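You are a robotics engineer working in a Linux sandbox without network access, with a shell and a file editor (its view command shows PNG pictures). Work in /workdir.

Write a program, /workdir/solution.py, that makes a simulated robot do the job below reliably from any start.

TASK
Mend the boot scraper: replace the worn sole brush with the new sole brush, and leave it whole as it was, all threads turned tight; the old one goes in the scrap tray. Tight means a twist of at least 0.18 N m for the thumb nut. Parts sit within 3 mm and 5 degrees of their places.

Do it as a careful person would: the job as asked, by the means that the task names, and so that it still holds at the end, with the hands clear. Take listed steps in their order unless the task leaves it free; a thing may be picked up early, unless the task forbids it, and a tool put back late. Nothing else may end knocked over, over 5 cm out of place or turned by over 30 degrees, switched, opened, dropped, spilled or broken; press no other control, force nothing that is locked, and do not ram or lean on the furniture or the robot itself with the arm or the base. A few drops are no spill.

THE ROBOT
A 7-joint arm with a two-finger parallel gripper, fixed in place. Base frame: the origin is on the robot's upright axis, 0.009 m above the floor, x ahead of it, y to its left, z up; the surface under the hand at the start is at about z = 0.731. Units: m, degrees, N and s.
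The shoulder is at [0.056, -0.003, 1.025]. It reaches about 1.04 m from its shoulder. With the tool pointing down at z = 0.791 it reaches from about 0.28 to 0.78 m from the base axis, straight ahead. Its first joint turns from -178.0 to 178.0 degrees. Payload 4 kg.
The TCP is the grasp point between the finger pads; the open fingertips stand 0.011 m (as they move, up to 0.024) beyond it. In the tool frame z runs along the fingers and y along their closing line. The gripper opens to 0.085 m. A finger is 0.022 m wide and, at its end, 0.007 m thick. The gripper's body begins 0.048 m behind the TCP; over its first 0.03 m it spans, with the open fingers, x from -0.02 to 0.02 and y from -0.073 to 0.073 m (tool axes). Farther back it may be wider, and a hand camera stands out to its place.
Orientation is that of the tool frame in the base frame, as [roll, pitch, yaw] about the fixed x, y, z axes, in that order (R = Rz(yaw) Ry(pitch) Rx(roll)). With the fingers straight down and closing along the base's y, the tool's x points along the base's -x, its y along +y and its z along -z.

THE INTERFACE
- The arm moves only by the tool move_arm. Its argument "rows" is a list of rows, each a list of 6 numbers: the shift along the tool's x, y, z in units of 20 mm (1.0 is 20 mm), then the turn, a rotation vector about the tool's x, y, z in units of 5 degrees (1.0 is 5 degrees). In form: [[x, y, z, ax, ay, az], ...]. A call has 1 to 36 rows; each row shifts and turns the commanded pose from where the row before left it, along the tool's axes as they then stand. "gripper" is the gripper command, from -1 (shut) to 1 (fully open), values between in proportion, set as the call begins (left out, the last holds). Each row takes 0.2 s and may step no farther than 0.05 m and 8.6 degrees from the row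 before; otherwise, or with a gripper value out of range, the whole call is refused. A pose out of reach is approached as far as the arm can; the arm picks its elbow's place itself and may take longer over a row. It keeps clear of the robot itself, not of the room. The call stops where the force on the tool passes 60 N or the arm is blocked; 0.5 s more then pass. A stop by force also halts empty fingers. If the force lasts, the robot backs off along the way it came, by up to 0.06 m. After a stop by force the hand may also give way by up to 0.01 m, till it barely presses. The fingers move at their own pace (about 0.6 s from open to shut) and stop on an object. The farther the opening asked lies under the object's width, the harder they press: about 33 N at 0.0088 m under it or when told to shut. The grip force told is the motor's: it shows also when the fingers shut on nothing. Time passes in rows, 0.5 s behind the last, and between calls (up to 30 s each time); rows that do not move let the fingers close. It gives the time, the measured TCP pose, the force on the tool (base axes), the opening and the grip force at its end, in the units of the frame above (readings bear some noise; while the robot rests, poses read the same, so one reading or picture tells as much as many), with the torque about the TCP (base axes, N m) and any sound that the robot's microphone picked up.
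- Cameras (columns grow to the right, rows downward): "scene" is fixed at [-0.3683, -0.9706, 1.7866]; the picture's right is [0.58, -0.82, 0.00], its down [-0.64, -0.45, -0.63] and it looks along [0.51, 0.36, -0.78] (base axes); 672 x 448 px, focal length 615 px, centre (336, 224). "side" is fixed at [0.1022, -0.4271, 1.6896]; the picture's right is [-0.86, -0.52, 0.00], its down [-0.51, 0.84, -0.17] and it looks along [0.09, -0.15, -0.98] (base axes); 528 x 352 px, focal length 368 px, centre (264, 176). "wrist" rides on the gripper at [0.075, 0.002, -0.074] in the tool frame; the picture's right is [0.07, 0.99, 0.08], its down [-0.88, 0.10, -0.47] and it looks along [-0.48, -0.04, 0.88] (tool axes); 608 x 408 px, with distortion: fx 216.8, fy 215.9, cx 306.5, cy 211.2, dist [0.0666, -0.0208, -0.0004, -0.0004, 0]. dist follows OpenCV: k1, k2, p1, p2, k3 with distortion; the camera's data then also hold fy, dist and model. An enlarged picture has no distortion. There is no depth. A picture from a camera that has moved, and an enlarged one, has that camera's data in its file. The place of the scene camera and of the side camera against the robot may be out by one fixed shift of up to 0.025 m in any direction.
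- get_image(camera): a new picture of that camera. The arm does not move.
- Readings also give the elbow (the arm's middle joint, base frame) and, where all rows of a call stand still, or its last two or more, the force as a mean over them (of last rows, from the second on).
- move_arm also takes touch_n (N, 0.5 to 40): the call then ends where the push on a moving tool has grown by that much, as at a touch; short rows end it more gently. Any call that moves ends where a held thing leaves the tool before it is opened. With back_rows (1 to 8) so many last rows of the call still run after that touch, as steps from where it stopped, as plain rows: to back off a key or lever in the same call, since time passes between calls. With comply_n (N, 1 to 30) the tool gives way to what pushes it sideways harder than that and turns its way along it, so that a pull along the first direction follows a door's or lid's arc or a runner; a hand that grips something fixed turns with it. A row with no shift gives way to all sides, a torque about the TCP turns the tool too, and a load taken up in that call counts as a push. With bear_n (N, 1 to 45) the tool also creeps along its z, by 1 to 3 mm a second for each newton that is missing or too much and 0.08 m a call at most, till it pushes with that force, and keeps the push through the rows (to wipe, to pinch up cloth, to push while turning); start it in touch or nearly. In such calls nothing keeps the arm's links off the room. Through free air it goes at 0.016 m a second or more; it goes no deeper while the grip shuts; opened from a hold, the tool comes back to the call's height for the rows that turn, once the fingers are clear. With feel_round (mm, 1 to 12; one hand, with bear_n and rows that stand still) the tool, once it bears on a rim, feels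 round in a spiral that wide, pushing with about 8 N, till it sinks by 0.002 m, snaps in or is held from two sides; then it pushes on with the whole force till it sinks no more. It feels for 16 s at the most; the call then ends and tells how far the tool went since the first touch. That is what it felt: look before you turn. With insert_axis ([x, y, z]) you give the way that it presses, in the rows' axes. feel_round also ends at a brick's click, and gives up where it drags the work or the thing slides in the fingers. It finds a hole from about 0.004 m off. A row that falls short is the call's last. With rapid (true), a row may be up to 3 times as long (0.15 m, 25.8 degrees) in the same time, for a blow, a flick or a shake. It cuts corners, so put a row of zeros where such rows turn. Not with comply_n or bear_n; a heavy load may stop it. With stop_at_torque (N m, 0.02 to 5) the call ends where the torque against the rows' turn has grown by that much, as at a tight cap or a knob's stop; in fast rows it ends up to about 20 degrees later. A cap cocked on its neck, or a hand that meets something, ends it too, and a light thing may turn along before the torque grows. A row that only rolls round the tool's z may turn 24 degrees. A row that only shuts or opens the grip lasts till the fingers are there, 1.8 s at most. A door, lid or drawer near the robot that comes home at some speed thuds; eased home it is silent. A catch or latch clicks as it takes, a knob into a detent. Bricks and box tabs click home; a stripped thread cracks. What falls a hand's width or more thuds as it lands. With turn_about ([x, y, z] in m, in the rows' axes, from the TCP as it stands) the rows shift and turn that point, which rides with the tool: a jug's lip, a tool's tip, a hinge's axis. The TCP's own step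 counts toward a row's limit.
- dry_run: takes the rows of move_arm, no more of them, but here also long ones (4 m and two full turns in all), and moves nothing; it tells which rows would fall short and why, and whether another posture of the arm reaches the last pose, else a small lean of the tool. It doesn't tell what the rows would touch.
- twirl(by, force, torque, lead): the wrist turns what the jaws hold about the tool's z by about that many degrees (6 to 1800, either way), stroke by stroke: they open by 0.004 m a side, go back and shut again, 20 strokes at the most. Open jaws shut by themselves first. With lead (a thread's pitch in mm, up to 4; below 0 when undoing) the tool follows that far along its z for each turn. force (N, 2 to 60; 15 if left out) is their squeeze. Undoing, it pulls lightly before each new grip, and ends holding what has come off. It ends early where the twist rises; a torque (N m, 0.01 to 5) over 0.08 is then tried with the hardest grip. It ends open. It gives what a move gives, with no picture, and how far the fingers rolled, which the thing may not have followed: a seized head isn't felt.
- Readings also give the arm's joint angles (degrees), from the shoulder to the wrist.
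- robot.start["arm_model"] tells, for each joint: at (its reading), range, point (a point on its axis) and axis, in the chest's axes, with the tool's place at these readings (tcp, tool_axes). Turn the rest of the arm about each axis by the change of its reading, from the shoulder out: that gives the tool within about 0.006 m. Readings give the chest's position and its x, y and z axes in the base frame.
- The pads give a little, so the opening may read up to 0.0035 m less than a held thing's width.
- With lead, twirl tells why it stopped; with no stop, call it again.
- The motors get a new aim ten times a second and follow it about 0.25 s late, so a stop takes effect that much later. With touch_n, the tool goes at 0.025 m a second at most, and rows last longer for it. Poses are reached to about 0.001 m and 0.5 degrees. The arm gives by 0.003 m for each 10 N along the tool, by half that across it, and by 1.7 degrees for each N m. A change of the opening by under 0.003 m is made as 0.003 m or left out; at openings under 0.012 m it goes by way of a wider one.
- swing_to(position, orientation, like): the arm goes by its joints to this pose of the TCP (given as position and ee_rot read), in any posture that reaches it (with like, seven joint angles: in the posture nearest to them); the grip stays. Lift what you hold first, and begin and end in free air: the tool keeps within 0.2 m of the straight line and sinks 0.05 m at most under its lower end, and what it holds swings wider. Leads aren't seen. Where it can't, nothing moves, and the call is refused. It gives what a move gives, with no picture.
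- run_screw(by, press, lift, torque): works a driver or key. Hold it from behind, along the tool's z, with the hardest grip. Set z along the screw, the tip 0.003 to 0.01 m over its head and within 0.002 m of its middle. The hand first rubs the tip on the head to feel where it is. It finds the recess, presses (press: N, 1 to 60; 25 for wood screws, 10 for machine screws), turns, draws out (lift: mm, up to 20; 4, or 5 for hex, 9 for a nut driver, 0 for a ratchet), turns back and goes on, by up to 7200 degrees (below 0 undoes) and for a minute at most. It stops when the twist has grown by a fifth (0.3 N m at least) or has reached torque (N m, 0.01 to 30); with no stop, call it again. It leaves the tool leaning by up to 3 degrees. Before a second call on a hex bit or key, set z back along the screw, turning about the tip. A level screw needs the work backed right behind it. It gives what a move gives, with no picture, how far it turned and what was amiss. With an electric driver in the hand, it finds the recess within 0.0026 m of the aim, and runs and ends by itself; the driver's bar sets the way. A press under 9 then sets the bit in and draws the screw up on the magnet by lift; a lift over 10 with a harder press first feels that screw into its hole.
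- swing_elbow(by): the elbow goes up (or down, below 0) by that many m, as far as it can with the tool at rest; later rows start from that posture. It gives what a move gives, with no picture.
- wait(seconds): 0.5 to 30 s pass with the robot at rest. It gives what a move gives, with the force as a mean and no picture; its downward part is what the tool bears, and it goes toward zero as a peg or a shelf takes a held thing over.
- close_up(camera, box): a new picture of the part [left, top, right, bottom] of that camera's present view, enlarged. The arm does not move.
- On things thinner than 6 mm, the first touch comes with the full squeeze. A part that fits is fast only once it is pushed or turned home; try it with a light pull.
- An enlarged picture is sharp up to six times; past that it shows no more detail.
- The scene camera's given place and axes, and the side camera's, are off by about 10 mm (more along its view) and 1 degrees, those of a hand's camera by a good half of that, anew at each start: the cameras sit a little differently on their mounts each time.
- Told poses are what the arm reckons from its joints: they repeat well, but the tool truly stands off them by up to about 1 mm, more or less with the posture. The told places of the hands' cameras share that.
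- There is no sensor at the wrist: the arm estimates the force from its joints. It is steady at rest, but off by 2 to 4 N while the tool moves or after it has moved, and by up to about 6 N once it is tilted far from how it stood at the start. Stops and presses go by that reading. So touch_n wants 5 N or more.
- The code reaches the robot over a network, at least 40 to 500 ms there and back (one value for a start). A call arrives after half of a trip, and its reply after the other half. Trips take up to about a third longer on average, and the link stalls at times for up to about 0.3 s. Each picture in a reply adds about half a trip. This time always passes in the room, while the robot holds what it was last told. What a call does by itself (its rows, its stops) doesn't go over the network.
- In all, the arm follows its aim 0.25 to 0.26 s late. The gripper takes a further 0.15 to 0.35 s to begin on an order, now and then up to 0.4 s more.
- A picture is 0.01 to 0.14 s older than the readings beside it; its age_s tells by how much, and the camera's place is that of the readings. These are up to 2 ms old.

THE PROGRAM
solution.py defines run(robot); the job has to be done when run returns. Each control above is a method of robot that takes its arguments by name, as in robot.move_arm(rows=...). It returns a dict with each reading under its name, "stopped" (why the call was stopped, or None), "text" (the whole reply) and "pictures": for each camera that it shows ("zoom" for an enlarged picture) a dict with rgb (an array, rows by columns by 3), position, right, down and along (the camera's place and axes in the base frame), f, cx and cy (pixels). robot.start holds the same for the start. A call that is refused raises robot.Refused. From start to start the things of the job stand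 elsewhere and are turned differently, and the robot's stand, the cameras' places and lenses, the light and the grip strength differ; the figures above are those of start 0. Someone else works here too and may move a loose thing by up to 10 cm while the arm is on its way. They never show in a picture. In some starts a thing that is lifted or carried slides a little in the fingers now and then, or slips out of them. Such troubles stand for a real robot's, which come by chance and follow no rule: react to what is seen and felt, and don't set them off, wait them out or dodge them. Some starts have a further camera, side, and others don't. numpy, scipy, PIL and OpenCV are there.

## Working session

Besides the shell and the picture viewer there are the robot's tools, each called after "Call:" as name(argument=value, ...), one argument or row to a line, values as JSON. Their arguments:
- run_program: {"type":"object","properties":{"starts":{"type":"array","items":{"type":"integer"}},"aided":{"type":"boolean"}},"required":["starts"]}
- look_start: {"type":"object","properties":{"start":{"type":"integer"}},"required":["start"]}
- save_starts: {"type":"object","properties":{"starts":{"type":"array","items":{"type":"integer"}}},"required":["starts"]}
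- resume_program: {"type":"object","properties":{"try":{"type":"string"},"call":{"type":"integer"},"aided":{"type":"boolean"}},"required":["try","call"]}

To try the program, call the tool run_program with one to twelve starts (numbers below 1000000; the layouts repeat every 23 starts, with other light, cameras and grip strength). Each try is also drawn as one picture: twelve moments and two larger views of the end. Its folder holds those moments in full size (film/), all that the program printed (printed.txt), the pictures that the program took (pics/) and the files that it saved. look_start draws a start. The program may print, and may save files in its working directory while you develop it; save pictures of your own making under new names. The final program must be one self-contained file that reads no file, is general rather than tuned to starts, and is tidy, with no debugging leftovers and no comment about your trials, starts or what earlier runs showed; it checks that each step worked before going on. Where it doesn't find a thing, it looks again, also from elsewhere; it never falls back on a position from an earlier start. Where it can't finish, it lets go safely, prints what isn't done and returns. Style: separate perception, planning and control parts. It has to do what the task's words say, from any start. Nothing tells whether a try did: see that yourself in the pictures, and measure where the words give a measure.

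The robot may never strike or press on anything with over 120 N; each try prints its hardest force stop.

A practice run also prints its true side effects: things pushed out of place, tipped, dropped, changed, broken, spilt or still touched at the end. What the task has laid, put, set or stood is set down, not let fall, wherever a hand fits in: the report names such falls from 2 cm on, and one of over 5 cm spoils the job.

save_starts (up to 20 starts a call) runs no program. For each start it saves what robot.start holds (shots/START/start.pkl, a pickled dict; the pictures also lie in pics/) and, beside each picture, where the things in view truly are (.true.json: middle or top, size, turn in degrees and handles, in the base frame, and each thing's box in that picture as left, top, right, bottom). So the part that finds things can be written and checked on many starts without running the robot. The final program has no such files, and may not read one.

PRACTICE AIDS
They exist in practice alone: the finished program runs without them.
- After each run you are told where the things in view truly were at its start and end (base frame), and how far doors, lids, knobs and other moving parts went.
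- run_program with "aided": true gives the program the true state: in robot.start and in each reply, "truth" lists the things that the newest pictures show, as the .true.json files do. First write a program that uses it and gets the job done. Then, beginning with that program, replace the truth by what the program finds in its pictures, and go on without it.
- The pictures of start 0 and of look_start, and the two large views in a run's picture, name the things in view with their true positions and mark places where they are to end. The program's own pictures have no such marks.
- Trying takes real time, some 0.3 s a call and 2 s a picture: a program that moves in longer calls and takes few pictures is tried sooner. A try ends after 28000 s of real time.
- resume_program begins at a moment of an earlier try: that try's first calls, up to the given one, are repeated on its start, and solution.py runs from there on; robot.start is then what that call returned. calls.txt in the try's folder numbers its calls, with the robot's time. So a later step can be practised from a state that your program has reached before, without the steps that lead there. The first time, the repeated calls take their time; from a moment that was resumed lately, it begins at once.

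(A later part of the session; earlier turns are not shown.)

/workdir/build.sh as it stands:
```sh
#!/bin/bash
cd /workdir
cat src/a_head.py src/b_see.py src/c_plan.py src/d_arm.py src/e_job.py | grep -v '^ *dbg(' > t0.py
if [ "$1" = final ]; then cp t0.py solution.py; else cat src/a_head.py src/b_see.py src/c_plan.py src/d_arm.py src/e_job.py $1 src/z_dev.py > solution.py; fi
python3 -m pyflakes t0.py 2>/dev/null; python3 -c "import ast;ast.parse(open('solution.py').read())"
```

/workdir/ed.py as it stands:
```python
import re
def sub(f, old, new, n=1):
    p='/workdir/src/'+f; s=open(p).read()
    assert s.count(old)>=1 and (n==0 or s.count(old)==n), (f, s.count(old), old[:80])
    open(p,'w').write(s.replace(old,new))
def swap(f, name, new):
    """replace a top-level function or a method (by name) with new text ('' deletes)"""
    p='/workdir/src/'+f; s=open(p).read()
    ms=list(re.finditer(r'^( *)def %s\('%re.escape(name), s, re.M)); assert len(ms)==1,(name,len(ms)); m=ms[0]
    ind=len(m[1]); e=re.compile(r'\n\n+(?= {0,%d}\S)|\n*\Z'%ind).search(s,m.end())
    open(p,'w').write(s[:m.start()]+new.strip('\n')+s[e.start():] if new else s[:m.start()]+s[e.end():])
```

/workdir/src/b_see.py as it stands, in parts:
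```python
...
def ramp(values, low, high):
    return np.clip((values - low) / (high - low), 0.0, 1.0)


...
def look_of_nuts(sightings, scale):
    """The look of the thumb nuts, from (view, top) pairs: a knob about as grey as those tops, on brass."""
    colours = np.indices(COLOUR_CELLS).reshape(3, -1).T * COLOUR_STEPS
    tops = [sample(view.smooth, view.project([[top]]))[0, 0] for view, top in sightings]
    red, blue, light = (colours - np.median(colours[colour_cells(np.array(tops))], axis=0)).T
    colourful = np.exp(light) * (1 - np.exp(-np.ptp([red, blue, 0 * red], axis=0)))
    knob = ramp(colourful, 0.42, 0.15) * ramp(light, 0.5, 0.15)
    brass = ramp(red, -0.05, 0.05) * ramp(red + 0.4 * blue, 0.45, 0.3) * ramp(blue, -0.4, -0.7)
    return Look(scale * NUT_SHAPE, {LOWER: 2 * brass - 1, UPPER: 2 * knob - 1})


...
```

```bash
cd /workdir && sed -n 300,560p src/e_job.py; cat src/z_dev.py; cat n2.py nutcases.py x_nut.py
```

```text
        arm.release(arm.opening + BRUSH_PLAY, RUN_IN)
        bench.plate = stood.shifted(shift)
        self.scout.check_plate()
        self.drawn = self.drawn + bench.plate.p - stood.p

    def draw_scraper_in(self):
        """See where the scraper stands, and bring it nearer if the far stud is out of reach."""
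        self.scout.check_plate()
        for _ in range(3):
            shift = self.planner.scraper_shift(self.bench)
            if not shift.any():
                return
            self.slide_scraper(shift)
        raise Failed("the far stud stays out of reach")

    def put_scraper_back(self):
        """Undo the drawing in; the aim lies a little beyond, since the arm gives under the push."""
        self.scout.check_plate()
        if self.drawn.any():
            self.slide_scraper(-self.drawn - 0.006 * unit(self.drawn))
        if np.linalg.norm(self.drawn) > 0.02:
            raise Failed("the scraper did not slide back")

    # The thumb nuts

    def fetch_nut(self, end):
        """Stand a nut that has gone astray on the plate again, tipping it over till it is upright."""
        arm, bench, scout = self.arm, self.bench, self.scout
        top = bench.scale * KNOB_HEIGHT / 2 * UP
        scout.check_tray()
        for _ in range(7):
            nut = scout.find_nut(end)
            bench.note_nut(end, nut.at(top))
            if nut.R[2, 2] > 0.5 and (bench.nut_is_on_stud(end) or bench.nut_is_parked(end)):
                return
            way = self.planner.nut_transfer(bench, nut, end)
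            dbg('nut way', way.start, way.goal, way.start * way.grip, way.goal * way.grip, way.cost)
            self.reach_round(way, NUT_OPENING)
            arm.grip(way.width, 0.004)
            scout.fly((way.goal * way.grip).shifted(0.015 * UP))
            bench.note_nut(end, way.goal.at(top))
            arm.touch_down(way.goal * way.grip)
            arm.release(NUT_OPENING, RUN_IN)
        raise Failed("the thumb nut does not come to stand upright")

    def take_nut(self, end):
        arm, scout = self.arm, self.scout
        self.draw_scraper_in()
        if self.bench.nut_astray:
            self.fetch_nut(end)
        tool = self.planner.nut_grip(self.bench, end)
        scout.fly(tool.shifted(NUT_LOOK_ABOVE * UP), gripper=grip_command(NUT_OPENING))
        top = scout.check_nut(end)
        arm.go(Pose(top + 0.03 * UP, tool.R), step=0.01)
        arm.creep(Pose(top + NUT_GRIP_ABOVE * UP, tool.R))
        if np.linalg.norm(scout.check_nut(end) - top) > 0.003:
            raise Failed("the thumb nut is not between the fingers")
        arm.grip(2 * self.bench.scale * NUT_RADIUS, 0.004)

    def park_nut(self, end):
        """Stand the nut in hand on a corner of the plate."""
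        arm, bench = self.arm, self.bench
        goal = self.planner.parking_grip(bench, end)
        over_stud = bench.on_stud(end, STUD_TOP + NUT_HEIGHT)[2] + NUT_GRIP_ABOVE
        arm.rise(max(over_stud + 0.006, arm.aim.p[2] + 0.004), step=0.003, touch_n=8)
        arm.go(Pose(arm.aim.p, goal.R))
        arm.go(self.planner.within_reach(goal.at_height(arm.aim.p[2]), 0.004), step=0.015)
        bench.note_nut(end, goal.p - NUT_GRIP_ABOVE * UP)
        arm.touch_down(goal)
        arm.release(NUT_OPENING, 0.04)
        self.scout.check_nut(end)

    def remove_nut(self, end):
        arm = self.arm
        self.take_nut(end)
        if self.bench.nut_is_on_stud(end):
            if not any(arm.twirl(-720, UNDOING_TORQUE) and arm.holding for _ in range(8)):
                raise Failed("the thumb nut did not come off")
        self.park_nut(end)

    def start_nut(self, end):
        """Set the held nut on its stud and turn it; tells whether the thread then holds it."""
        arm, bench, scout = self.arm, self.bench, self.scout
        as_taken = scout.held_nut()
        lookout = self.planner.stud_lookout(bench, end)
        arm.rise(lookout.p[2], step=0.01)
        arm.go(Pose(lookout.p, arm.aim.R), step=0.015)
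        arm.go(lookout)
        tip, in_hand = scout.stud_tip(end), scout.held_nut()
        dbg('stud tip', bench.on_stud(end, STUD_TOP), tip, 'in hand', as_taken, in_hand)
        if any(point is None for point in (tip, as_taken, in_hand)) or np.linalg.norm(in_hand - as_taken) > 0.0012:
            return False
        goal = Pose(tip + bench.scale * NUT_HEIGHT * UP - lookout.R @ in_hand, lookout.R)
        arm.go(goal.shifted(0.006 * UP), step=0.006)
        arm.move(goal.shifted(-0.007 * UP), step=0.001, touch_n=6)
        dbg('on stud', arm.pose.p - goal.p)
        arm.press_and_turn(0, 5)
        arm.press_and_turn(300, 5)
        started = arm.pose
        held_back = arm.move(started.shifted(0.013 * UP), step=0.0005, touch_n=11)
        dbg('pulled', arm.pose.p[2] - started.p[2], 'from', started.p[2] - goal.p[2])
        return bool(held_back) and arm.pose.p[2] < started.p[2] + 0.0006

    def refit_nut(self, end):
        arm, bench = self.arm, self.bench
        if bench.nut_is_on_stud(end):
            self.remove_nut(end)
        self.take_nut(end)
        if not self.start_nut(end):
            self.park_nut(end)
            raise Failed("the thread did not take the thumb nut")
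        home = bench.on_stud(end, TIGHT_NUT_TOP)
        bench.note_nut(end, home)
        arm.press_and_turn(0, 2)
        run_down = any(arm.twirl(1800, TIGHTENING_TORQUES[0]) for _ in range(3))
        tight = run_down and any("torque asked" in arm.twirl(90, torque) for torque in TIGHTENING_TORQUES)
        arm.release(NUT_OPENING, 0.04)
        if self.scout.check_nut(end)[2] > home[2] + 0.003 or not tight:
            raise Failed("the thumb nut is not down tight")

    # The brushes

    def grip_brush(self, way):
        """Bring the fingers round a brush, see that it is still there, and shut them."""
        dbg('way', way.start, way.goal, way.grip, way.width, way.cost)
        self.reach_round(way, way.width + BRUSH_PLAY)
        view = self.arm.look()
        self.scout.confirm_brush(view, way.start)
        self.arm.grip(way.width, 0.009)
        self.sighting = (view, way.start) if quarter_rolls(way.start) == 0 else None
        self.grip = way.grip

    def held_brush(self):
        """The pose of the brush in hand; where its bristles show, a slide is allowed for."""
        view, tool = self.arm.look(), self.arm.pose
        brush = self.sighting and follow_bristles(*self.sighting, view, self.bench.scale)
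        dbg('held brush', brush, brush and brush.inverse * tool * self.grip.inverse)
        if brush:
            self.grip = brush.inverse * tool
        else:
            self.scout.confirm_brush(view, tool * self.grip.inverse)
        return tool * self.grip.inverse

    def move_brush(self, brush, **options):
        try:
            self.arm.go(self.planner.within_reach(brush * self.grip, 0.004), **options)
        finally:
            self.bench.stray = self.arm.pose * self.grip.inverse

    def carry(self, goal):
        """Take the held brush over whatever is in its way, to above a pose; gives where it is then."""
        bench, brush = self.bench, self.arm.pose * self.grip.inverse
        height = self.planner.carry_height(bench, brush, goal)
        for _ in range(3):
            lifted = bench.resting(brush, height)
            if lifted.p[2] < brush.p[2] + 0.004:
                break
            self.move_brush(lifted, step=0.005, touch_n=12)
            brush = self.held_brush()
        self.move_brush(bench.resting(goal, height), step=0.02)
        return self.held_brush()

    def set_down(self, goal):
        arm = self.arm
        self.carry(goal)
        arm.touch_down(goal * self.grip)
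        self.bench.stray = self.held_brush()
        arm.release(arm.opening + 0.012, RUN_IN)

    def lay_brush(self, brush, places):
        """Lay a brush on the handiest of some places, tipping it over till its bristles are up."""
        for _ in range(5):
            way = self.planner.transfer(self.bench, brush, places, askew=True)
            self.grip_brush(way)
            self.set_down(way.goal)
            if quarter_rolls(brush) == 0:
                return
            brush = self.scout.find_brush()
        raise Failed("the brush does not come to lie upright")

    def scrap_worn_brush(self):
        bench, scout = self.bench, self.scout
        scout.check_plate()
        if bench.stray:
            scout.find_brush()
        else:
            scout.learn_brush(bench.seat)
        scout.check_tray()
        self.lay_brush(bench.stray or bench.seat, [bench.tray_floor])
        scout.check_tray()
        scout.confirm_brush(self.arm.look(), bench.stray)
        if not bench.is_in_tray(bench.stray):
            raise Failed("the worn brush does not lie flat in the tray")
        bench.stray = None

    def ready_new_brush(self):
        """See that the new brush lies where it can be taken to the studs; gives the way."""
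        bench, scout = self.bench, self.scout
        for _ in range(4):
            scout.check_plate()
            if bench.stray:
                scout.find_brush()
            else:
                scout.check_new_brush()
                way = self.planner.transfer(bench, bench.new_brush, [bench.seat])
                if way.cost < BLOCKED:
                    return way
            self.lay_brush(bench.stray or bench.new_brush, self.planner.spare_places(bench))
            bench.new_brush, bench.stray = bench.stray.at_height(bench.table_z), None
        raise Failed("the new brush lies so that it cannot be taken")

    def lower_onto_studs(self):
        """Bring the held brush down over the studs; tells whether it is seated."""
        bench, scout = self.bench, self.scout
        view = scout.look_past(self.carry(bench.seat), bench.walls())
        if not plate_is_at(view, scout.tint, bench.plate, bench.scale):
            return False
        on_tips = bench.seat.at_height(bench.on_stud(NEAR, STUD_TOP)[2])
        for above in (0.015, 0.004):
            self.move_brush(on_tips.shifted(above * UP), step=0.005, touch_n=10)
            self.held_brush()
        self.move_brush(on_tips.shifted(0.002 * UP))
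        self.arm.touch_down(bench.seat * self.grip)
        return bench.is_seated(self.held_brush())

    def seat_new_brush(self):
        arm, bench = self.arm, self.bench
        way = self.ready_new_brush()
        self.grip_brush(way)
        brush = self.held_brush()
        if arm.lens.shows(bench.bore(brush, NEAR), 12):
            self.scout.bore(brush, NEAR, 0.003)
        if not any(self.lower_onto_studs() for _ in range(3)):
            self.set_down(way.start)
            raise Failed("the new brush did not go onto the studs")
        arm.set_opening(arm.opening + BRUSH_PLAY)
        if not bench.is_seated(self.held_brush()):
            raise Failed("the new brush does not stay seated")
        arm.release(arm.opening, RUN_IN)
        bench.stray, bench.brushes_swapped = None, True


def run(robot):
    job = Job(robot)
    steps = job.steps()
    for number, (name, step) in enumerate(steps):
        if not job.attempt(name, step):
            print("Not done: " + "; ".join(name for name, _ in steps[number:]) + ".")
            return
    print("The boot scraper is mended.")


# ---- development wrapper ----
import pickle as _pk, time as _time, traceback as _tb, sys as _sys
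_run = run
class _Proxy:
    def __init__(s, robot):
        s._r = robot; s.start = robot.start; s.Refused = robot.Refused; s._log = [('start', {}, robot.start, '')]; s._t0=_time.time(); s._seen=[]; s._f=open('trace.txt','w')
    def __getattr__(s, name):
        f = getattr(s._r, name)
        def g(**kw):
            where = '/'.join(fr.name for fr in _tb.extract_stack()[:-1] if fr.filename.endswith('solution.py') and fr.name not in ('run','move','go','<listcomp>','attempt','carry_out','view','stp','_snap_attempt','<genexpr>','<lambda>'))
            r = (_HOOK(s._r, name, kw, where) if '_HOOK' in globals() else None) or f(**kw); s._log.append((name, kw, r, where))
            k = {a: (len(b) if a == 'rows' else round(b,3) if isinstance(b,float) else b) for a, b in kw.items()}
            t = '%d w%.0f %s %s %s' % (len(s._log) - 1, _time.time()-s._t0, where, name, k)
            if 'position' in r: t += ' t%s %s %s F%s M%s w%s g%s j%s %s' % (r['time_s'], r['position'], r['ee_rot'], r.get('mean force',r['ft_force']), r['moment'], r['grip_width'], r['grasp_force'], [round(x) for x in r['joint angles']], (r['stopped'] or '')[:70])
            ex=[l for l in r['text'].split('\n') if l.split(':')[0] not in ('time_s','position','ee_rot','ft_force','moment','grip_width','grasp_force','joint angles','elbow','chest position','chest axes','mean force','taken') and not l.startswith(('joints allow','stopped')) and 'times; it has' not in l]
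            if ex: t+=' EXTRA '+str(ex)
            s._f.write(t + '\n')
            tr = r.get('truth') or []
            if isinstance(tr, dict): tr = tr['things']
            for x in (tr if r.get('pictures') else []):
                if x['name'] in ('thumb nut','boot scraper','worn sole brush','new sole brush','scrap tray') and ('centre' in x) != (x['name']=='scrap tray'):
                    d = '%s %s y%s t%s %s' % (x['name'], x.get('centre', x.get('top')), x['yaw'], x.get('tilt'), x.get('foot_top_z'))
                    if d not in s._seen[-8:]: s._seen.append(d); s._f.write('   TRUE ' + d + '\n')
            s._f.flush()
            return r
        return g
class _Tee:
    def __init__(s,f): s.f=f; s.o=_sys.stdout
    def write(s,t): s.f.write(t); s.o.write(t)
    def flush(s): s.o.flush()
def _fmt(x):
    return 'P%s r%s' % (np.round(x.p,4).tolist(), np.round(Rotation.from_matrix(x.R).as_euler('xyz',degrees=True),2).tolist()) if isinstance(x,Pose) else x
def dbg(*a):
    a=[_fmt(x) for x in a]
    _P._f.write('## '+' '.join(str(np.round(x,4).tolist()) if isinstance(x,(np.ndarray,float)) else str(x) for x in a)+'\n')
def _flat(x): return ('Pose',x.p,x.R) if isinstance(x,Pose) else dict(x) if isinstance(x,dict) else x
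def _mk(l): x=Look.__new__(Look); x.shape=l['shape']; x.colours={k:v.astype(float) for k,v in l['colours'].items()}; return x
def _unflat(x): return Pose(*x[1:]) if isinstance(x,tuple) else x
_SNAPS=[]; _attempt=Job.attempt; _init=Job.__init__; _steps=Job.steps
def _snap_attempt(s,name,step):
    def stp():
        _SNAPS.append(dict(call=len(_P._log)-1,name=name,bench={k:_flat(v) for k,v in vars(s.bench).items()},tint=s.scout.tint,looks=[l and vars(l) for l in (s.scout.brush_look,s.scout.nut_look)],mount=_flat(s.arm.mount),drawn=s.drawn,planner={k:_flat(v) for k,v in vars(s.planner).items()},pos=s.arm.reading['position']))
        _P._f.write('@@ %s\n'%name); step()
    return _attempt(s,name,stp)
Job.attempt=_snap_attempt
if 'STATES' in globals():
    import zlib as _z
    def _resume(s,robot):
        r=robot.move_arm(rows=[STILL]); r=dict(r,pictures=robot.get_image(camera='wrist')['pictures']); robot.start=r
        S=min(_pk.loads(_z.decompress(bytes.fromhex(STATES))),key=lambda S:np.linalg.norm(np.subtract(S['pos'],r['position'])))
        s.planner=Planner.__new__(Planner); vars(s.planner).update({k:_unflat(v) for k,v in S['planner'].items()})
        s.arm=Arm(robot,s.planner); s.bench=Bench(); vars(s.bench).update({k:_unflat(v) for k,v in S['bench'].items()})
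        s.scout=Scout(s.arm,s.planner,s.bench); s.troubles=(Failed,robot.Refused); s.drawn=S['drawn']; s.sighting=s.grip=None
        s.arm.mount=_unflat(S['mount']); s.scout.tint=S['tint']; s.scout.brush_look,s.scout.nut_look=[l and _mk(l) for l in S['looks']]; s._from=S['name']
    Job.__init__=_resume
    Job.steps=lambda s:(lambda L:L[([n for n,_ in L]+[s._from]).index(s._from)%len(L):])(_steps(s))
def run(robot):
    global _P
    _P = _Proxy(robot); _sys.stdout=_Tee(_P._f)
    try:
        _run(_P)
    except SystemExit:
        print('dev exit')
    finally:
        _sys.stdout=_sys.stdout.o
        for n, kw, r, w in _P._log:
            for p in (r.get('pictures') or {}).values():
                p['rgb'] = cv2.imencode('.png', np.asarray(p['rgb']))[1]
        _pk.dump(_P._log, open('log.pkl', 'wb')); _pk.dump(_SNAPS, open('snaps.pkl', 'wb')); print('wall %.0f s, %d calls' % (_time.time()-_P._t0, len(_P._log)))
import sys,time,pickle
from off import *
import t0
from multiprocessing import Pool
src=''.join(open('src/'+f).read() for f in ('a_head.py','b_see.py'))
got=[]
exec(src[src.index('def find_stray_nut'):],dict(vars(t0),dbg=lambda *a:got.append(a)),globals())
def one(c):
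    R=Run(c['d']); look=look_of_nuts([(R.view(i),t) for i,t in c['S']],R.scale); b=Bench(); b.plate=c['plate']; b.scale=R.scale; b.tray=c['tray']; b.new_brush=c['new']; b.brushes_swapped=c['swapped']
    ns=[x for x in c['nuts'] if b.plate.local(x['centre'])[0]*c['end']>-.07 or abs(b.plate.local(x['centre'])[1])>.11]
    hide=[*b.walls(),b.brush_blocks(b.seat)[1],b.brush_blocks(b.loose_brush)[1]]
    for x in c['nuts']:
        if x not in ns: b.note_nut(0,np.array(x['centre'])+.01*UP); hide.append(b.nut_block(0))
    views=[R.view(i) for i in c['idx']]
    for i,v in zip(c['idx'],views):
        for w in hide: v.hide(w.points)
        for p in R.tool(i).at(finger_parts(.085)[:2]): v.hide(p)
    find_stray_nut(look,views,c['centre'],c['span']+.02); _,sc,nut=got[-1]
    T=min(ns,key=lambda x:np.linalg.norm(x['centre']-nut.p),default=None); err=T and (1000*(nut.at([0,0,-.003])-T['centre'])).round().astype(int)
    s=sc.reshape(3,3); k=s.max(1).argmax()
    v,m=look.evidence(views[0]); im=cv2.resize(np.dstack([np.clip(m[UPPER]*127+128,0,255),np.clip(m[UPPER]*127+128,0,255),np.clip(m[LOWER]*255,0,255)]).astype(np.uint8),(304,204))
    return '%s %s %s 2nd %.2f t%d/%s %s'%(c['name'],'W' if c['span']>.2 else '',s[k].round(2),np.sort(s.max(1))[1],round(np.degrees(np.arccos(nut.R[2,2].clip(-1,1)))),T and T['tilt'],err),im
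if __name__=='__main__':
    res=Pool(2).map(one,[c for c in pickle.load(open('nutcases.pkl','rb')) if re.search(sys.argv[1] if len(sys.argv)>1 else '',c['name'])])
    print('\n'.join(r[0] for r in res)); mont.mont([r[1] for r in res][-20:],5,'v/a.png')
# all logged find_nut looks with truth
from off import *; import pickle,nutdata,sys
def things(e):
    tr=e[2].get('truth') or []; return tr['things'] if isinstance(tr,dict) else tr
def base(R):
    t=open(R.d+'/trace.txt').read()
    m=re.findall(r'## calib P\[.*?\] r\[.*?\] (\[.*?\]) (\[.*?\])',t)[-1]; tops=[np.array(eval(x)) for x in m]
    S=[]
    for i in R.find('measure_scraper/zoom'):
        v=R.view(i); S.append((i,min(tops,key=lambda t:np.linalg.norm(v.project(t)-v.size/2))))
    z=R.plate.p[2]
    return dict(d=R.d,S=S,tray=parseP(re.findall(r'## search scrap tray.*',t)[0])[0].at_height(z),new=parseP(re.findall(r'## search new brush.*',t)[0])[0].at_height(z))
def collect(pats):
    out=[]
    for c in nutdata.cases():
        out.append(dict(base(c['R']),name=c['name'],idx=c['wide'],centre=c['drop'].at_height(c['R'].plate.p[2]).p,span=.13,plate=c['R'].plate,nuts=[c['truth']] if c['truth'] else [],end=c['end'],swapped=False))
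    for d in sorted(sum([glob.glob('runs/%s_*'%p) for p in pats],[])):
        R=Run(d); B=base(R); plate=R.plate; idx=[]; seen=[]; end=NEAR; sw=False; span=.13
        for l in open(d+'/trace.txt'):
            if l.startswith('@@'): end=FAR if 'far' in l else NEAR; sw='screw' in l
            if l.startswith('## update_plate'): plate=parseP(l)[-1]
            if re.match(r'\d+ w\d+ \S*find_nut/(zoom|look)',l): idx.append(int(l.split()[0]))
            if l.startswith('## stray nut'):
                V=[R.view(i) for i in idx]; cs=[v.onto_level(v.pose.p+v.rays(v.size/2)[0],plate.p[2]) for v in V]; c=np.median(cs,0)
                span=.13 if V[0].pixel_size(c)<.001 else .3; c=c if span<.2 else plate.p
                ns={str(x['centre']):x for i in idx for x in things(R.L[i]) if x['name']=='thumb nut' and 'centre' in x}
                key=(span,tuple(sorted(ns)),tuple(c.round(2)))
                if key not in seen and len(seen)<7: out.append(dict(B,name=d[6:8]+'s'+d.split('start')[1]+':%d'%idx[0],idx=idx,centre=c,span=span,plate=plate,nuts=list(ns.values()),end=end,swapped=sw))
                seen.append(key); idx=[]
    return out
if __name__=='__main__':
    C=collect(sys.argv[1:]); pickle.dump(C,open('nutcases.pkl','wb')); print(len(C))
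    ims=[]
    for c in C[24:]:
        R=Run(c['d']); n=[x for x in c['nuts'] if np.linalg.norm(x['centre']-c['centre'])<.16]
        if c['span']<.2 and n:
            for i in c['idx'][::2]:
                v=R.view(i); x,y=v.project(np.array(n[0]['centre'])).astype(int)
                im=cv2.getRectSubPix(v.rgb[...,::-1].copy(),(90,90),(float(x),float(y))); ims.append(cv2.resize(im,(180,180))); cv2.putText(ims[-1],c['name'],(2,12),0,.4,(0,255,255))
    mont.mont(ims[:32],8,'v/a.png')


# forced nut drops at random moments of the carry; MODE 0: while parking, 1: while refitting
_all=Job.steps
if MODE==0: Job.steps=lambda s:_all(s)[:3]
_D={}
def _HOOK(r,name,kw,where):
    if name!='move_arm' or not (('remove_nut/park_nut','refit_nut/start_nut')[MODE] in where) or 'release' in where or 'press' in where: return None
    key=_SNAPS[-1]['name']
    if key not in _D: _D[key]=int(np.random.default_rng([SEED,len(key),int(abs(r.start['position'][0])*1e4)]).integers(3,26))
    if _D[key]<=0: return None
    n=_D[key]; _D[key]-=len(kw['rows'])
    if _D[key]>0: return None
    a=r.move_arm(**dict(kw,rows=kw['rows'][:n])); print('TEST DROP',where[-30:],n,len(kw['rows']))
    r.move_arm(rows=[STILL],gripper=grip_command(a['grip_width']+.012))
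    return r.move_arm(rows=[STILL],gripper=-1.0)
```

```bash
cd /workdir && export OMP_NUM_THREADS=1 && ./build.sh && python nutcases.py 024 025 && cp v/a.png v/b.png && time python n2.py; cat nutdata.py; cat n4.py
```

```text
45
_start01  [0.3  0.43 0.64] 2nd 0.00 t180/180 [2 0 3]
_start0-1  [0.99 0.63 0.14] 2nd 0.31 t0/0 [ 2  0 -2]
_start11  [0.63 0.9  0.5 ] 2nd 0.42 t90/90 [0 1 1]
_start1-1  [0.85 0.59 0.19] 2nd 0.27 t0/0 [-1  1  1]
start101  [0.71 0.78 1.5 ] 2nd 0.66 t180/180 [-1  0  0]
start10-1  [0.31 0.28 0.09] 2nd 0.00 t0/90 [  47 -106    2]
start111  [0.77 0.87 1.49] 2nd 0.32 t180/180 [0 1 2]
start11-1  [0.66 0.76 1.54] 2nd 0.43 t180/180 [1 1 2]
start131  [0.89 0.7  0.17] 2nd 0.37 t0/47 [ 1  0 -4]
start13-1  [0.34 0.39 0.48] 2nd 0.41 t180/180 [0 0 4]
start151  [0.78 0.91 1.5 ] 2nd 0.02 t180/180 [-1  1 -1]
start15-1  [0.38 0.33 0.31] 2nd 0.26 t0/None None
_start21  [0.3  0.24 0.08] 2nd 0.29 t0/180 [-19  92  17]
_start2-1  [0.33 0.29 0.25] 2nd 0.31 t0/None None
_start31  [0.41 0.37 0.13] 2nd 0.15 t0/None None
_start3-1  [0.57 1.31 0.61] 2nd 0.38 t90/95 [-1  0  1]
_start51  [0.65 0.45 0.15] 2nd 0.58 t0/0 [-2  2  1]
_start5-1  [0.58 0.68 1.38] 2nd 0.44 t180/180 [-2  0  3]
_start61  [0.46 0.54 0.69] 2nd 0.04 t180/180 [0 1 4]
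_start6-1  [0.58 0.66 1.45] 2nd 0.29 t180/180 [0 1 4]
_start81  [0.37 0.33 0.13] 2nd 0.10 t0/None None
_start8-1  [0.29 0.3  0.12] 2nd 0.27 t90/0 [134 -13  -6]
_start91  [0.44 0.88 0.57] 2nd 0.49 t90/90 [-2 -1 -1]
_start9-1  [0.86 0.6  0.19] 2nd 0.04 t0/0 [-1  0  0]
25s1:113  [0.3  0.35 0.46] 2nd 0.24 t180/180 [-2  0  3]
25s1:134  [ 0.21  0.98 -0.21] 2nd 0.34 t90/90 [ 0 -1  0]
25s1:142 W [ 0.32  0.72 -0.23] 2nd 0.30 t90/90 [ 1  1 -3]
25s10:108  [0.46 0.39 0.11] 2nd 0.32 t0/0 [-2  1  0]
25s13:63  [0.73 0.51 0.16] 2nd 0.39 t0/0 [ 0  0 -1]
25s13:143  [0.51 0.95 0.24] 2nd 0.39 t90/90 [-1  0 -1]
25s13:161  [1.14 1.74 0.46] 2nd 0.57 t90/90 [-1  0 -1]
25s18:144  [0.53 0.81 0.34] 2nd 0.35 t90/90 [1 0 1]
25s18:152 W [1.28 1.25 0.53] 2nd 0.76 t0/90 [-114 -304  -31]
25s18:174  [0.54 0.52 0.11] 2nd 0.54 t0/90 [ -81 -371  -31]
25s18:195  [0.24 0.27 0.13] 2nd 0.06 t90/90 [-118   -1  -24]
25s18:224  [0.3  0.31 0.18] 2nd 0.00 t90/90 [-168 -443   -4]
25s3:111  [0.52 0.7  0.85] 2nd 0.34 t180/180 [1 0 1]
25s3:132  [0.08 0.24 1.08] 2nd 0.26 t180/180 [0 0 2]
25s3:153  [ 0.1   1.04 -0.2 ] 2nd 0.23 t90/90 [0 0 1]
25s3:161 W [ 0.05  1.09 -0.14] 2nd 0.62 t90/90 [ 0  2 -1]
25s3:176  [ 0.11  1.06 -0.18] 2nd 0.37 t90/90 [ 0  0 -1]
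25s6:111  [0.15 0.19 0.11] 2nd 0.07 t90/90 [-232 -285    0]
25s6:119 W [0.48 0.49 0.24] 2nd 0.47 t90/90 [-463  -24   11]
25s9:113  [0.77 0.59 0.17] 2nd 0.08 t0/6 [-1  0  1]
25s9:134  [0.79 0.55 0.12] 2nd 0.20 t0/0 [-2  0  2]
from off import *
def cases(pat='runs/024_*'):
    out=[]
    for d in sorted(glob.glob(pat)):
        R=Run(d); idx=[i for i,e in enumerate(R.L) if e[0]=='close_up' and e[3].startswith('_drop/zoom')]
        drops=[parseP(l)[0] for l in open(d+'/trace.txt') if l.startswith('## DROP')]
        groups=[[idx[0]]]
        for a,b in zip(idx,idx[1:]):
            if b-a>6: groups.append([])
            groups[-1].append(b)
        for g,dp,end in zip(groups,drops,(FAR,NEAR)):
            wide=[i for i in g if R.L[i-1][0]!='close_up']; fine=[i for i in g if i not in wide]
            ns=[]
            for i in g:
                tr=R.L[i][2]['truth']; tr=tr['things'] if isinstance(tr,dict) else tr
                ns+=[x for x in tr if x['name']=='thumb nut' and 'centre' in x]
            t=min(ns,key=lambda x:np.linalg.norm(np.array(x['centre'])-dp.p)) if ns else None
            out.append(dict(R=R,wide=wide,fine=fine,truth=t,drop=dp,end=end,name=d[-7:]+str(end)))
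    return out
if __name__=='__main__':
    ims=[]
    for c in cases():
        if c['fine']:
            for k in (0,-1): ims.append(cv2.resize(draw(c['R'].view(c['fine'][k]),txt='')[:,100:508],(190,190),interpolation=cv2.INTER_AREA)); cv2.putText(ims[-1],'%s t%s'%(c['name'],c['truth'].get('tilt')),(2,12),0,.4,(0,255,255))
    mont.mont(ims,8,'v/a.png')
from n3 import *
R=Run('024_start0'); b,pl=bench_of(R)
for e in (NEAR,):
  for top in b.parking_places(e)+b.scale*NUT_HEIGHT*UP:
    print(e,round(np.degrees(b.plate.yaw-pl.bearing(top))),[(s,round(1000*min(k.gap(Pose(top+.009*UP,tool_axes(b.plate.yaw+np.radians(s))).at(hand_points(.046))) for k in b.walls()+b.brush_blocks(b.seat)))) for s in range(-180,180,15)])
real	1m12.851s
user	2m17.249s
sys	0m1.045s
```

View /workdir/v/b.png

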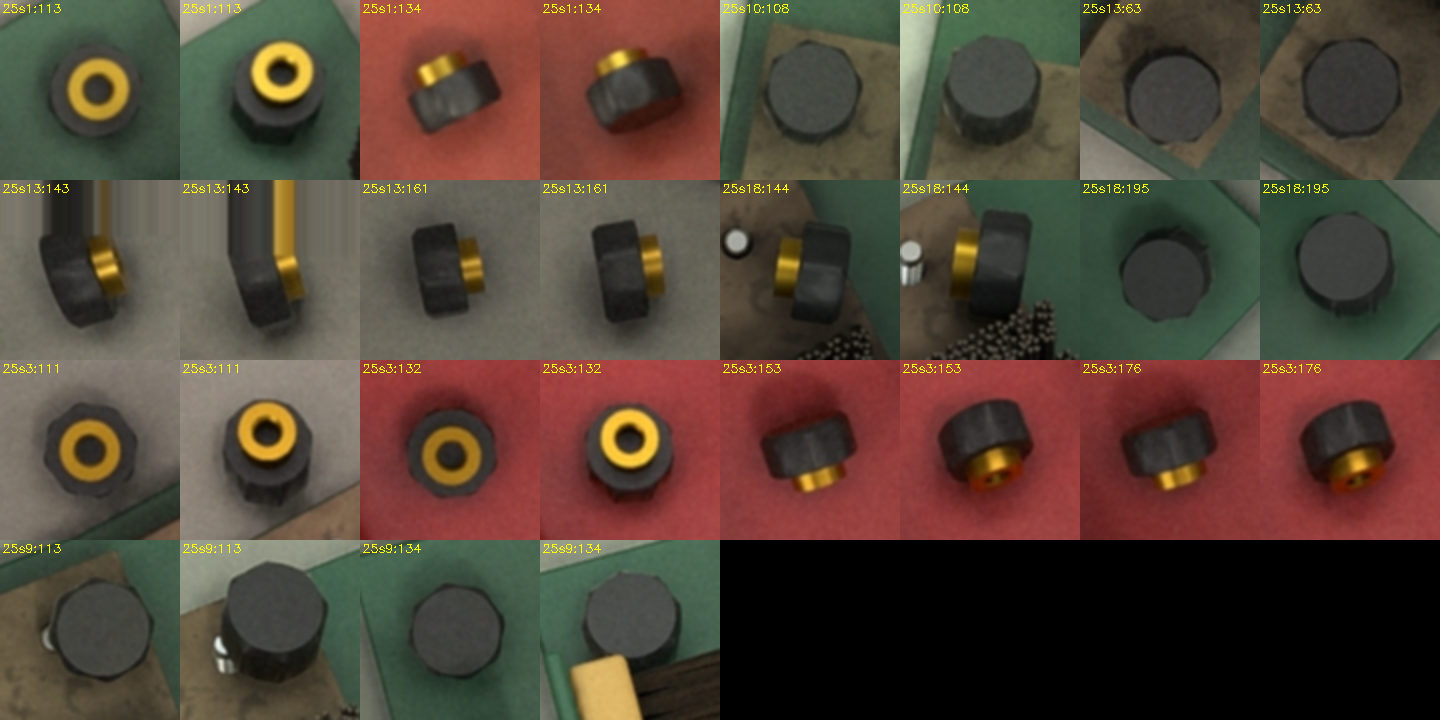

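```bash
cd /workdir && export OMP_NUM_THREADS=1 && python - <<'E'
from ed import *
sub('b_see.py','''    colourful = np.exp(light) * (1 - np.exp(-np.ptp([red, blue, 0 * red], axis=0)))
    knob = ramp(colourful, 0.42, 0.15) * ramp(light, 0.5, 0.15)
''','''    ruddy = np.exp(light) * (1 - np.exp(-red))
    knob = ramp(red, -0.33, -0.15) * ramp(ruddy, 0.42, 0.15) * ramp(blue, -0.3, -0.12) * ramp(light, 0.5, 0.15)
''')
E
./build.sh && python n2.py
```

```text
_start01  [0.25 0.29 0.84] 2nd 0.00 t180/180 [2 0 3]
_start0-1  [0.99 0.63 0.14] 2nd 0.18 t0/0 [ 2  0 -2]
_start11  [0.41 0.93 0.24] 2nd -0.05 t90/90 [0 0 1]
_start1-1  [1.08 0.76 0.22] 2nd 0.24 t0/0 [0 0 1]
start101  [0.59 0.67 1.5 ] 2nd 0.16 t180/180 [-1  0  0]
start10-1  [0.17 0.18 0.05] 2nd 0.00 t90/90 [ 58 -93 -11]
start111  [0.65 0.76 1.48] 2nd 0.28 t180/180 [0 1 2]
start11-1  [0.57 0.68 1.54] 2nd 0.43 t180/180 [1 1 2]
start131  [0.76 0.61 0.15] 2nd 0.38 t0/47 [ 0 -1 -3]
start13-1  [0.3  0.4  0.63] 2nd 0.34 t180/180 [0 0 4]
start151  [0.61 0.79 1.47] 2nd 0.19 t180/180 [-1  1 -1]
start15-1  [0.38 0.4  0.43] 2nd 0.15 t180/None None
_start21  [0.23 0.29 0.45] 2nd 0.26 t180/180 [0 0 2]
_start2-1  [0.13 0.11 0.04] 2nd -0.19 t0/None None
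_start31  [0.14 0.15 0.08] 2nd 0.12 t90/None None
_start3-1  [0.5  1.25 0.58] 2nd 0.17 t90/95 [-1  0  1]
_start51  [0.81 0.57 0.19] 2nd 0.56 t0/0 [-2  1 -1]
_start5-1  [0.52 0.65 1.39] 2nd 0.38 t180/180 [-2  0  3]
_start61  [0.33 0.46 0.71] 2nd 0.05 t180/180 [0 1 4]
_start6-1  [0.49 0.6  1.46] 2nd 0.17 t180/180 [0 1 3]
_start81  [0.21 0.26 0.58] 2nd 0.41 t180/None None
_start8-1  [0.2  0.34 0.53] 2nd 0.52 t180/0 [ 110 -124  -15]
_start91  [0.34 0.84 0.55] 2nd 0.47 t90/90 [-2 -1 -1]
_start9-1  [0.97 0.68 0.19] 2nd 0.04 t0/0 [-3  0  0]
25s1:113  [0.15 0.34 0.73] 2nd 0.22 t180/180 [-2  0  4]
25s1:134  [ 0.21  0.97 -0.21] 2nd 0.13 t90/90 [ 0 -1  0]
25s1:142 W [ 0.33  0.74 -0.2 ] 2nd 0.36 t90/90 [ 1  0 -2]
25s10:108  [0.46 0.39 0.11] 2nd 0.00 t0/0 [-2  1  0]
25s13:63  [0.77 0.55 0.14] 2nd 0.39 t0/0 [0 0 0]
25s13:143  [0.48 0.94 0.23] 2nd 0.38 t90/90 [-1  0  0]
25s13:161  [1.09 1.71 0.45] 2nd 0.73 t90/90 [-1  0 -1]
25s18:144  [0.26 0.64 0.22] 2nd 0.34 t90/90 [1 0 1]
25s18:152 W [1.28 1.25 0.53] 2nd 0.60 t0/90 [-114 -304  -31]
25s18:174  [0.54 0.52 0.11] 2nd 0.54 t0/90 [ -81 -371  -31]
25s18:195  [-0.04  0.06  0.04] 2nd 0.06 t90/90 [-155 -156   -6]
25s18:224  [0.29 0.29 0.17] 2nd 0.00 t90/90 [-168 -449  -13]
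25s3:111  [0.54 0.76 0.97] 2nd 0.34 t180/180 [1 0 1]
25s3:132  [0.03 0.18 1.1 ] 2nd 0.00 t180/180 [0 1 1]
25s3:153  [ 0.11  1.07 -0.19] 2nd 0.35 t90/90 [0 0 1]
25s3:161 W [-0.01  1.07 -0.17] 2nd 0.61 t90/90 [ 0  2 -1]
25s3:176  [ 0.12  1.08 -0.17] 2nd 0.38 t90/90 [0 0 1]
25s6:111  [0.05 0.06 0.03] 2nd 0.02 t90/90 [-254 -193  -16]
25s6:119 W [0.46 0.46 0.23] 2nd 0.46 t0/90 [-462  -20    4]
25s9:113  [0.74 0.59 0.12] 2nd 0.09 t0/6 [0 0 1]
25s9:134  [1.18 0.9  0.08] 2nd 0.20 t0/0 [-1  0  1]
```

```bash
cd /workdir && export OMP_NUM_THREADS=1 && sed -i 's|^    return .%s %s %s 2nd|    im=np.hstack([cv2.resize(v.rgb[...,::-1].copy(),(304,204)),im])\n&|' n2.py && sed -i "s/\[-20:\],5,/[-12:],2,/" n2.py && python n2.py 'start10-1|start15-1|_start21|_start81|_start8-1|25s10:108|_start51|25s18:152|25s13:161|_start91'
```

```text
start10-1  [0.17 0.18 0.05] 2nd 0.00 t90/90 [ 58 -93 -11]
start15-1  [0.38 0.4  0.43] 2nd 0.15 t180/None None
_start21  [0.23 0.29 0.45] 2nd 0.26 t180/180 [0 0 2]
_start51  [0.81 0.57 0.19] 2nd 0.56 t0/0 [-2  1 -1]
_start81  [0.21 0.26 0.58] 2nd 0.41 t180/None None
_start8-1  [0.2  0.34 0.53] 2nd 0.52 t180/0 [ 110 -124  -15]
_start91  [0.34 0.84 0.55] 2nd 0.47 t90/90 [-2 -1 -1]
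25s10:108  [0.46 0.39 0.11] 2nd 0.00 t0/0 [-2  1  0]
25s13:161  [1.09 1.71 0.45] 2nd 0.73 t90/90 [-1  0 -1]
25s18:152 W [1.28 1.25 0.53] 2nd 0.60 t0/90 [-114 -304  -31]
```

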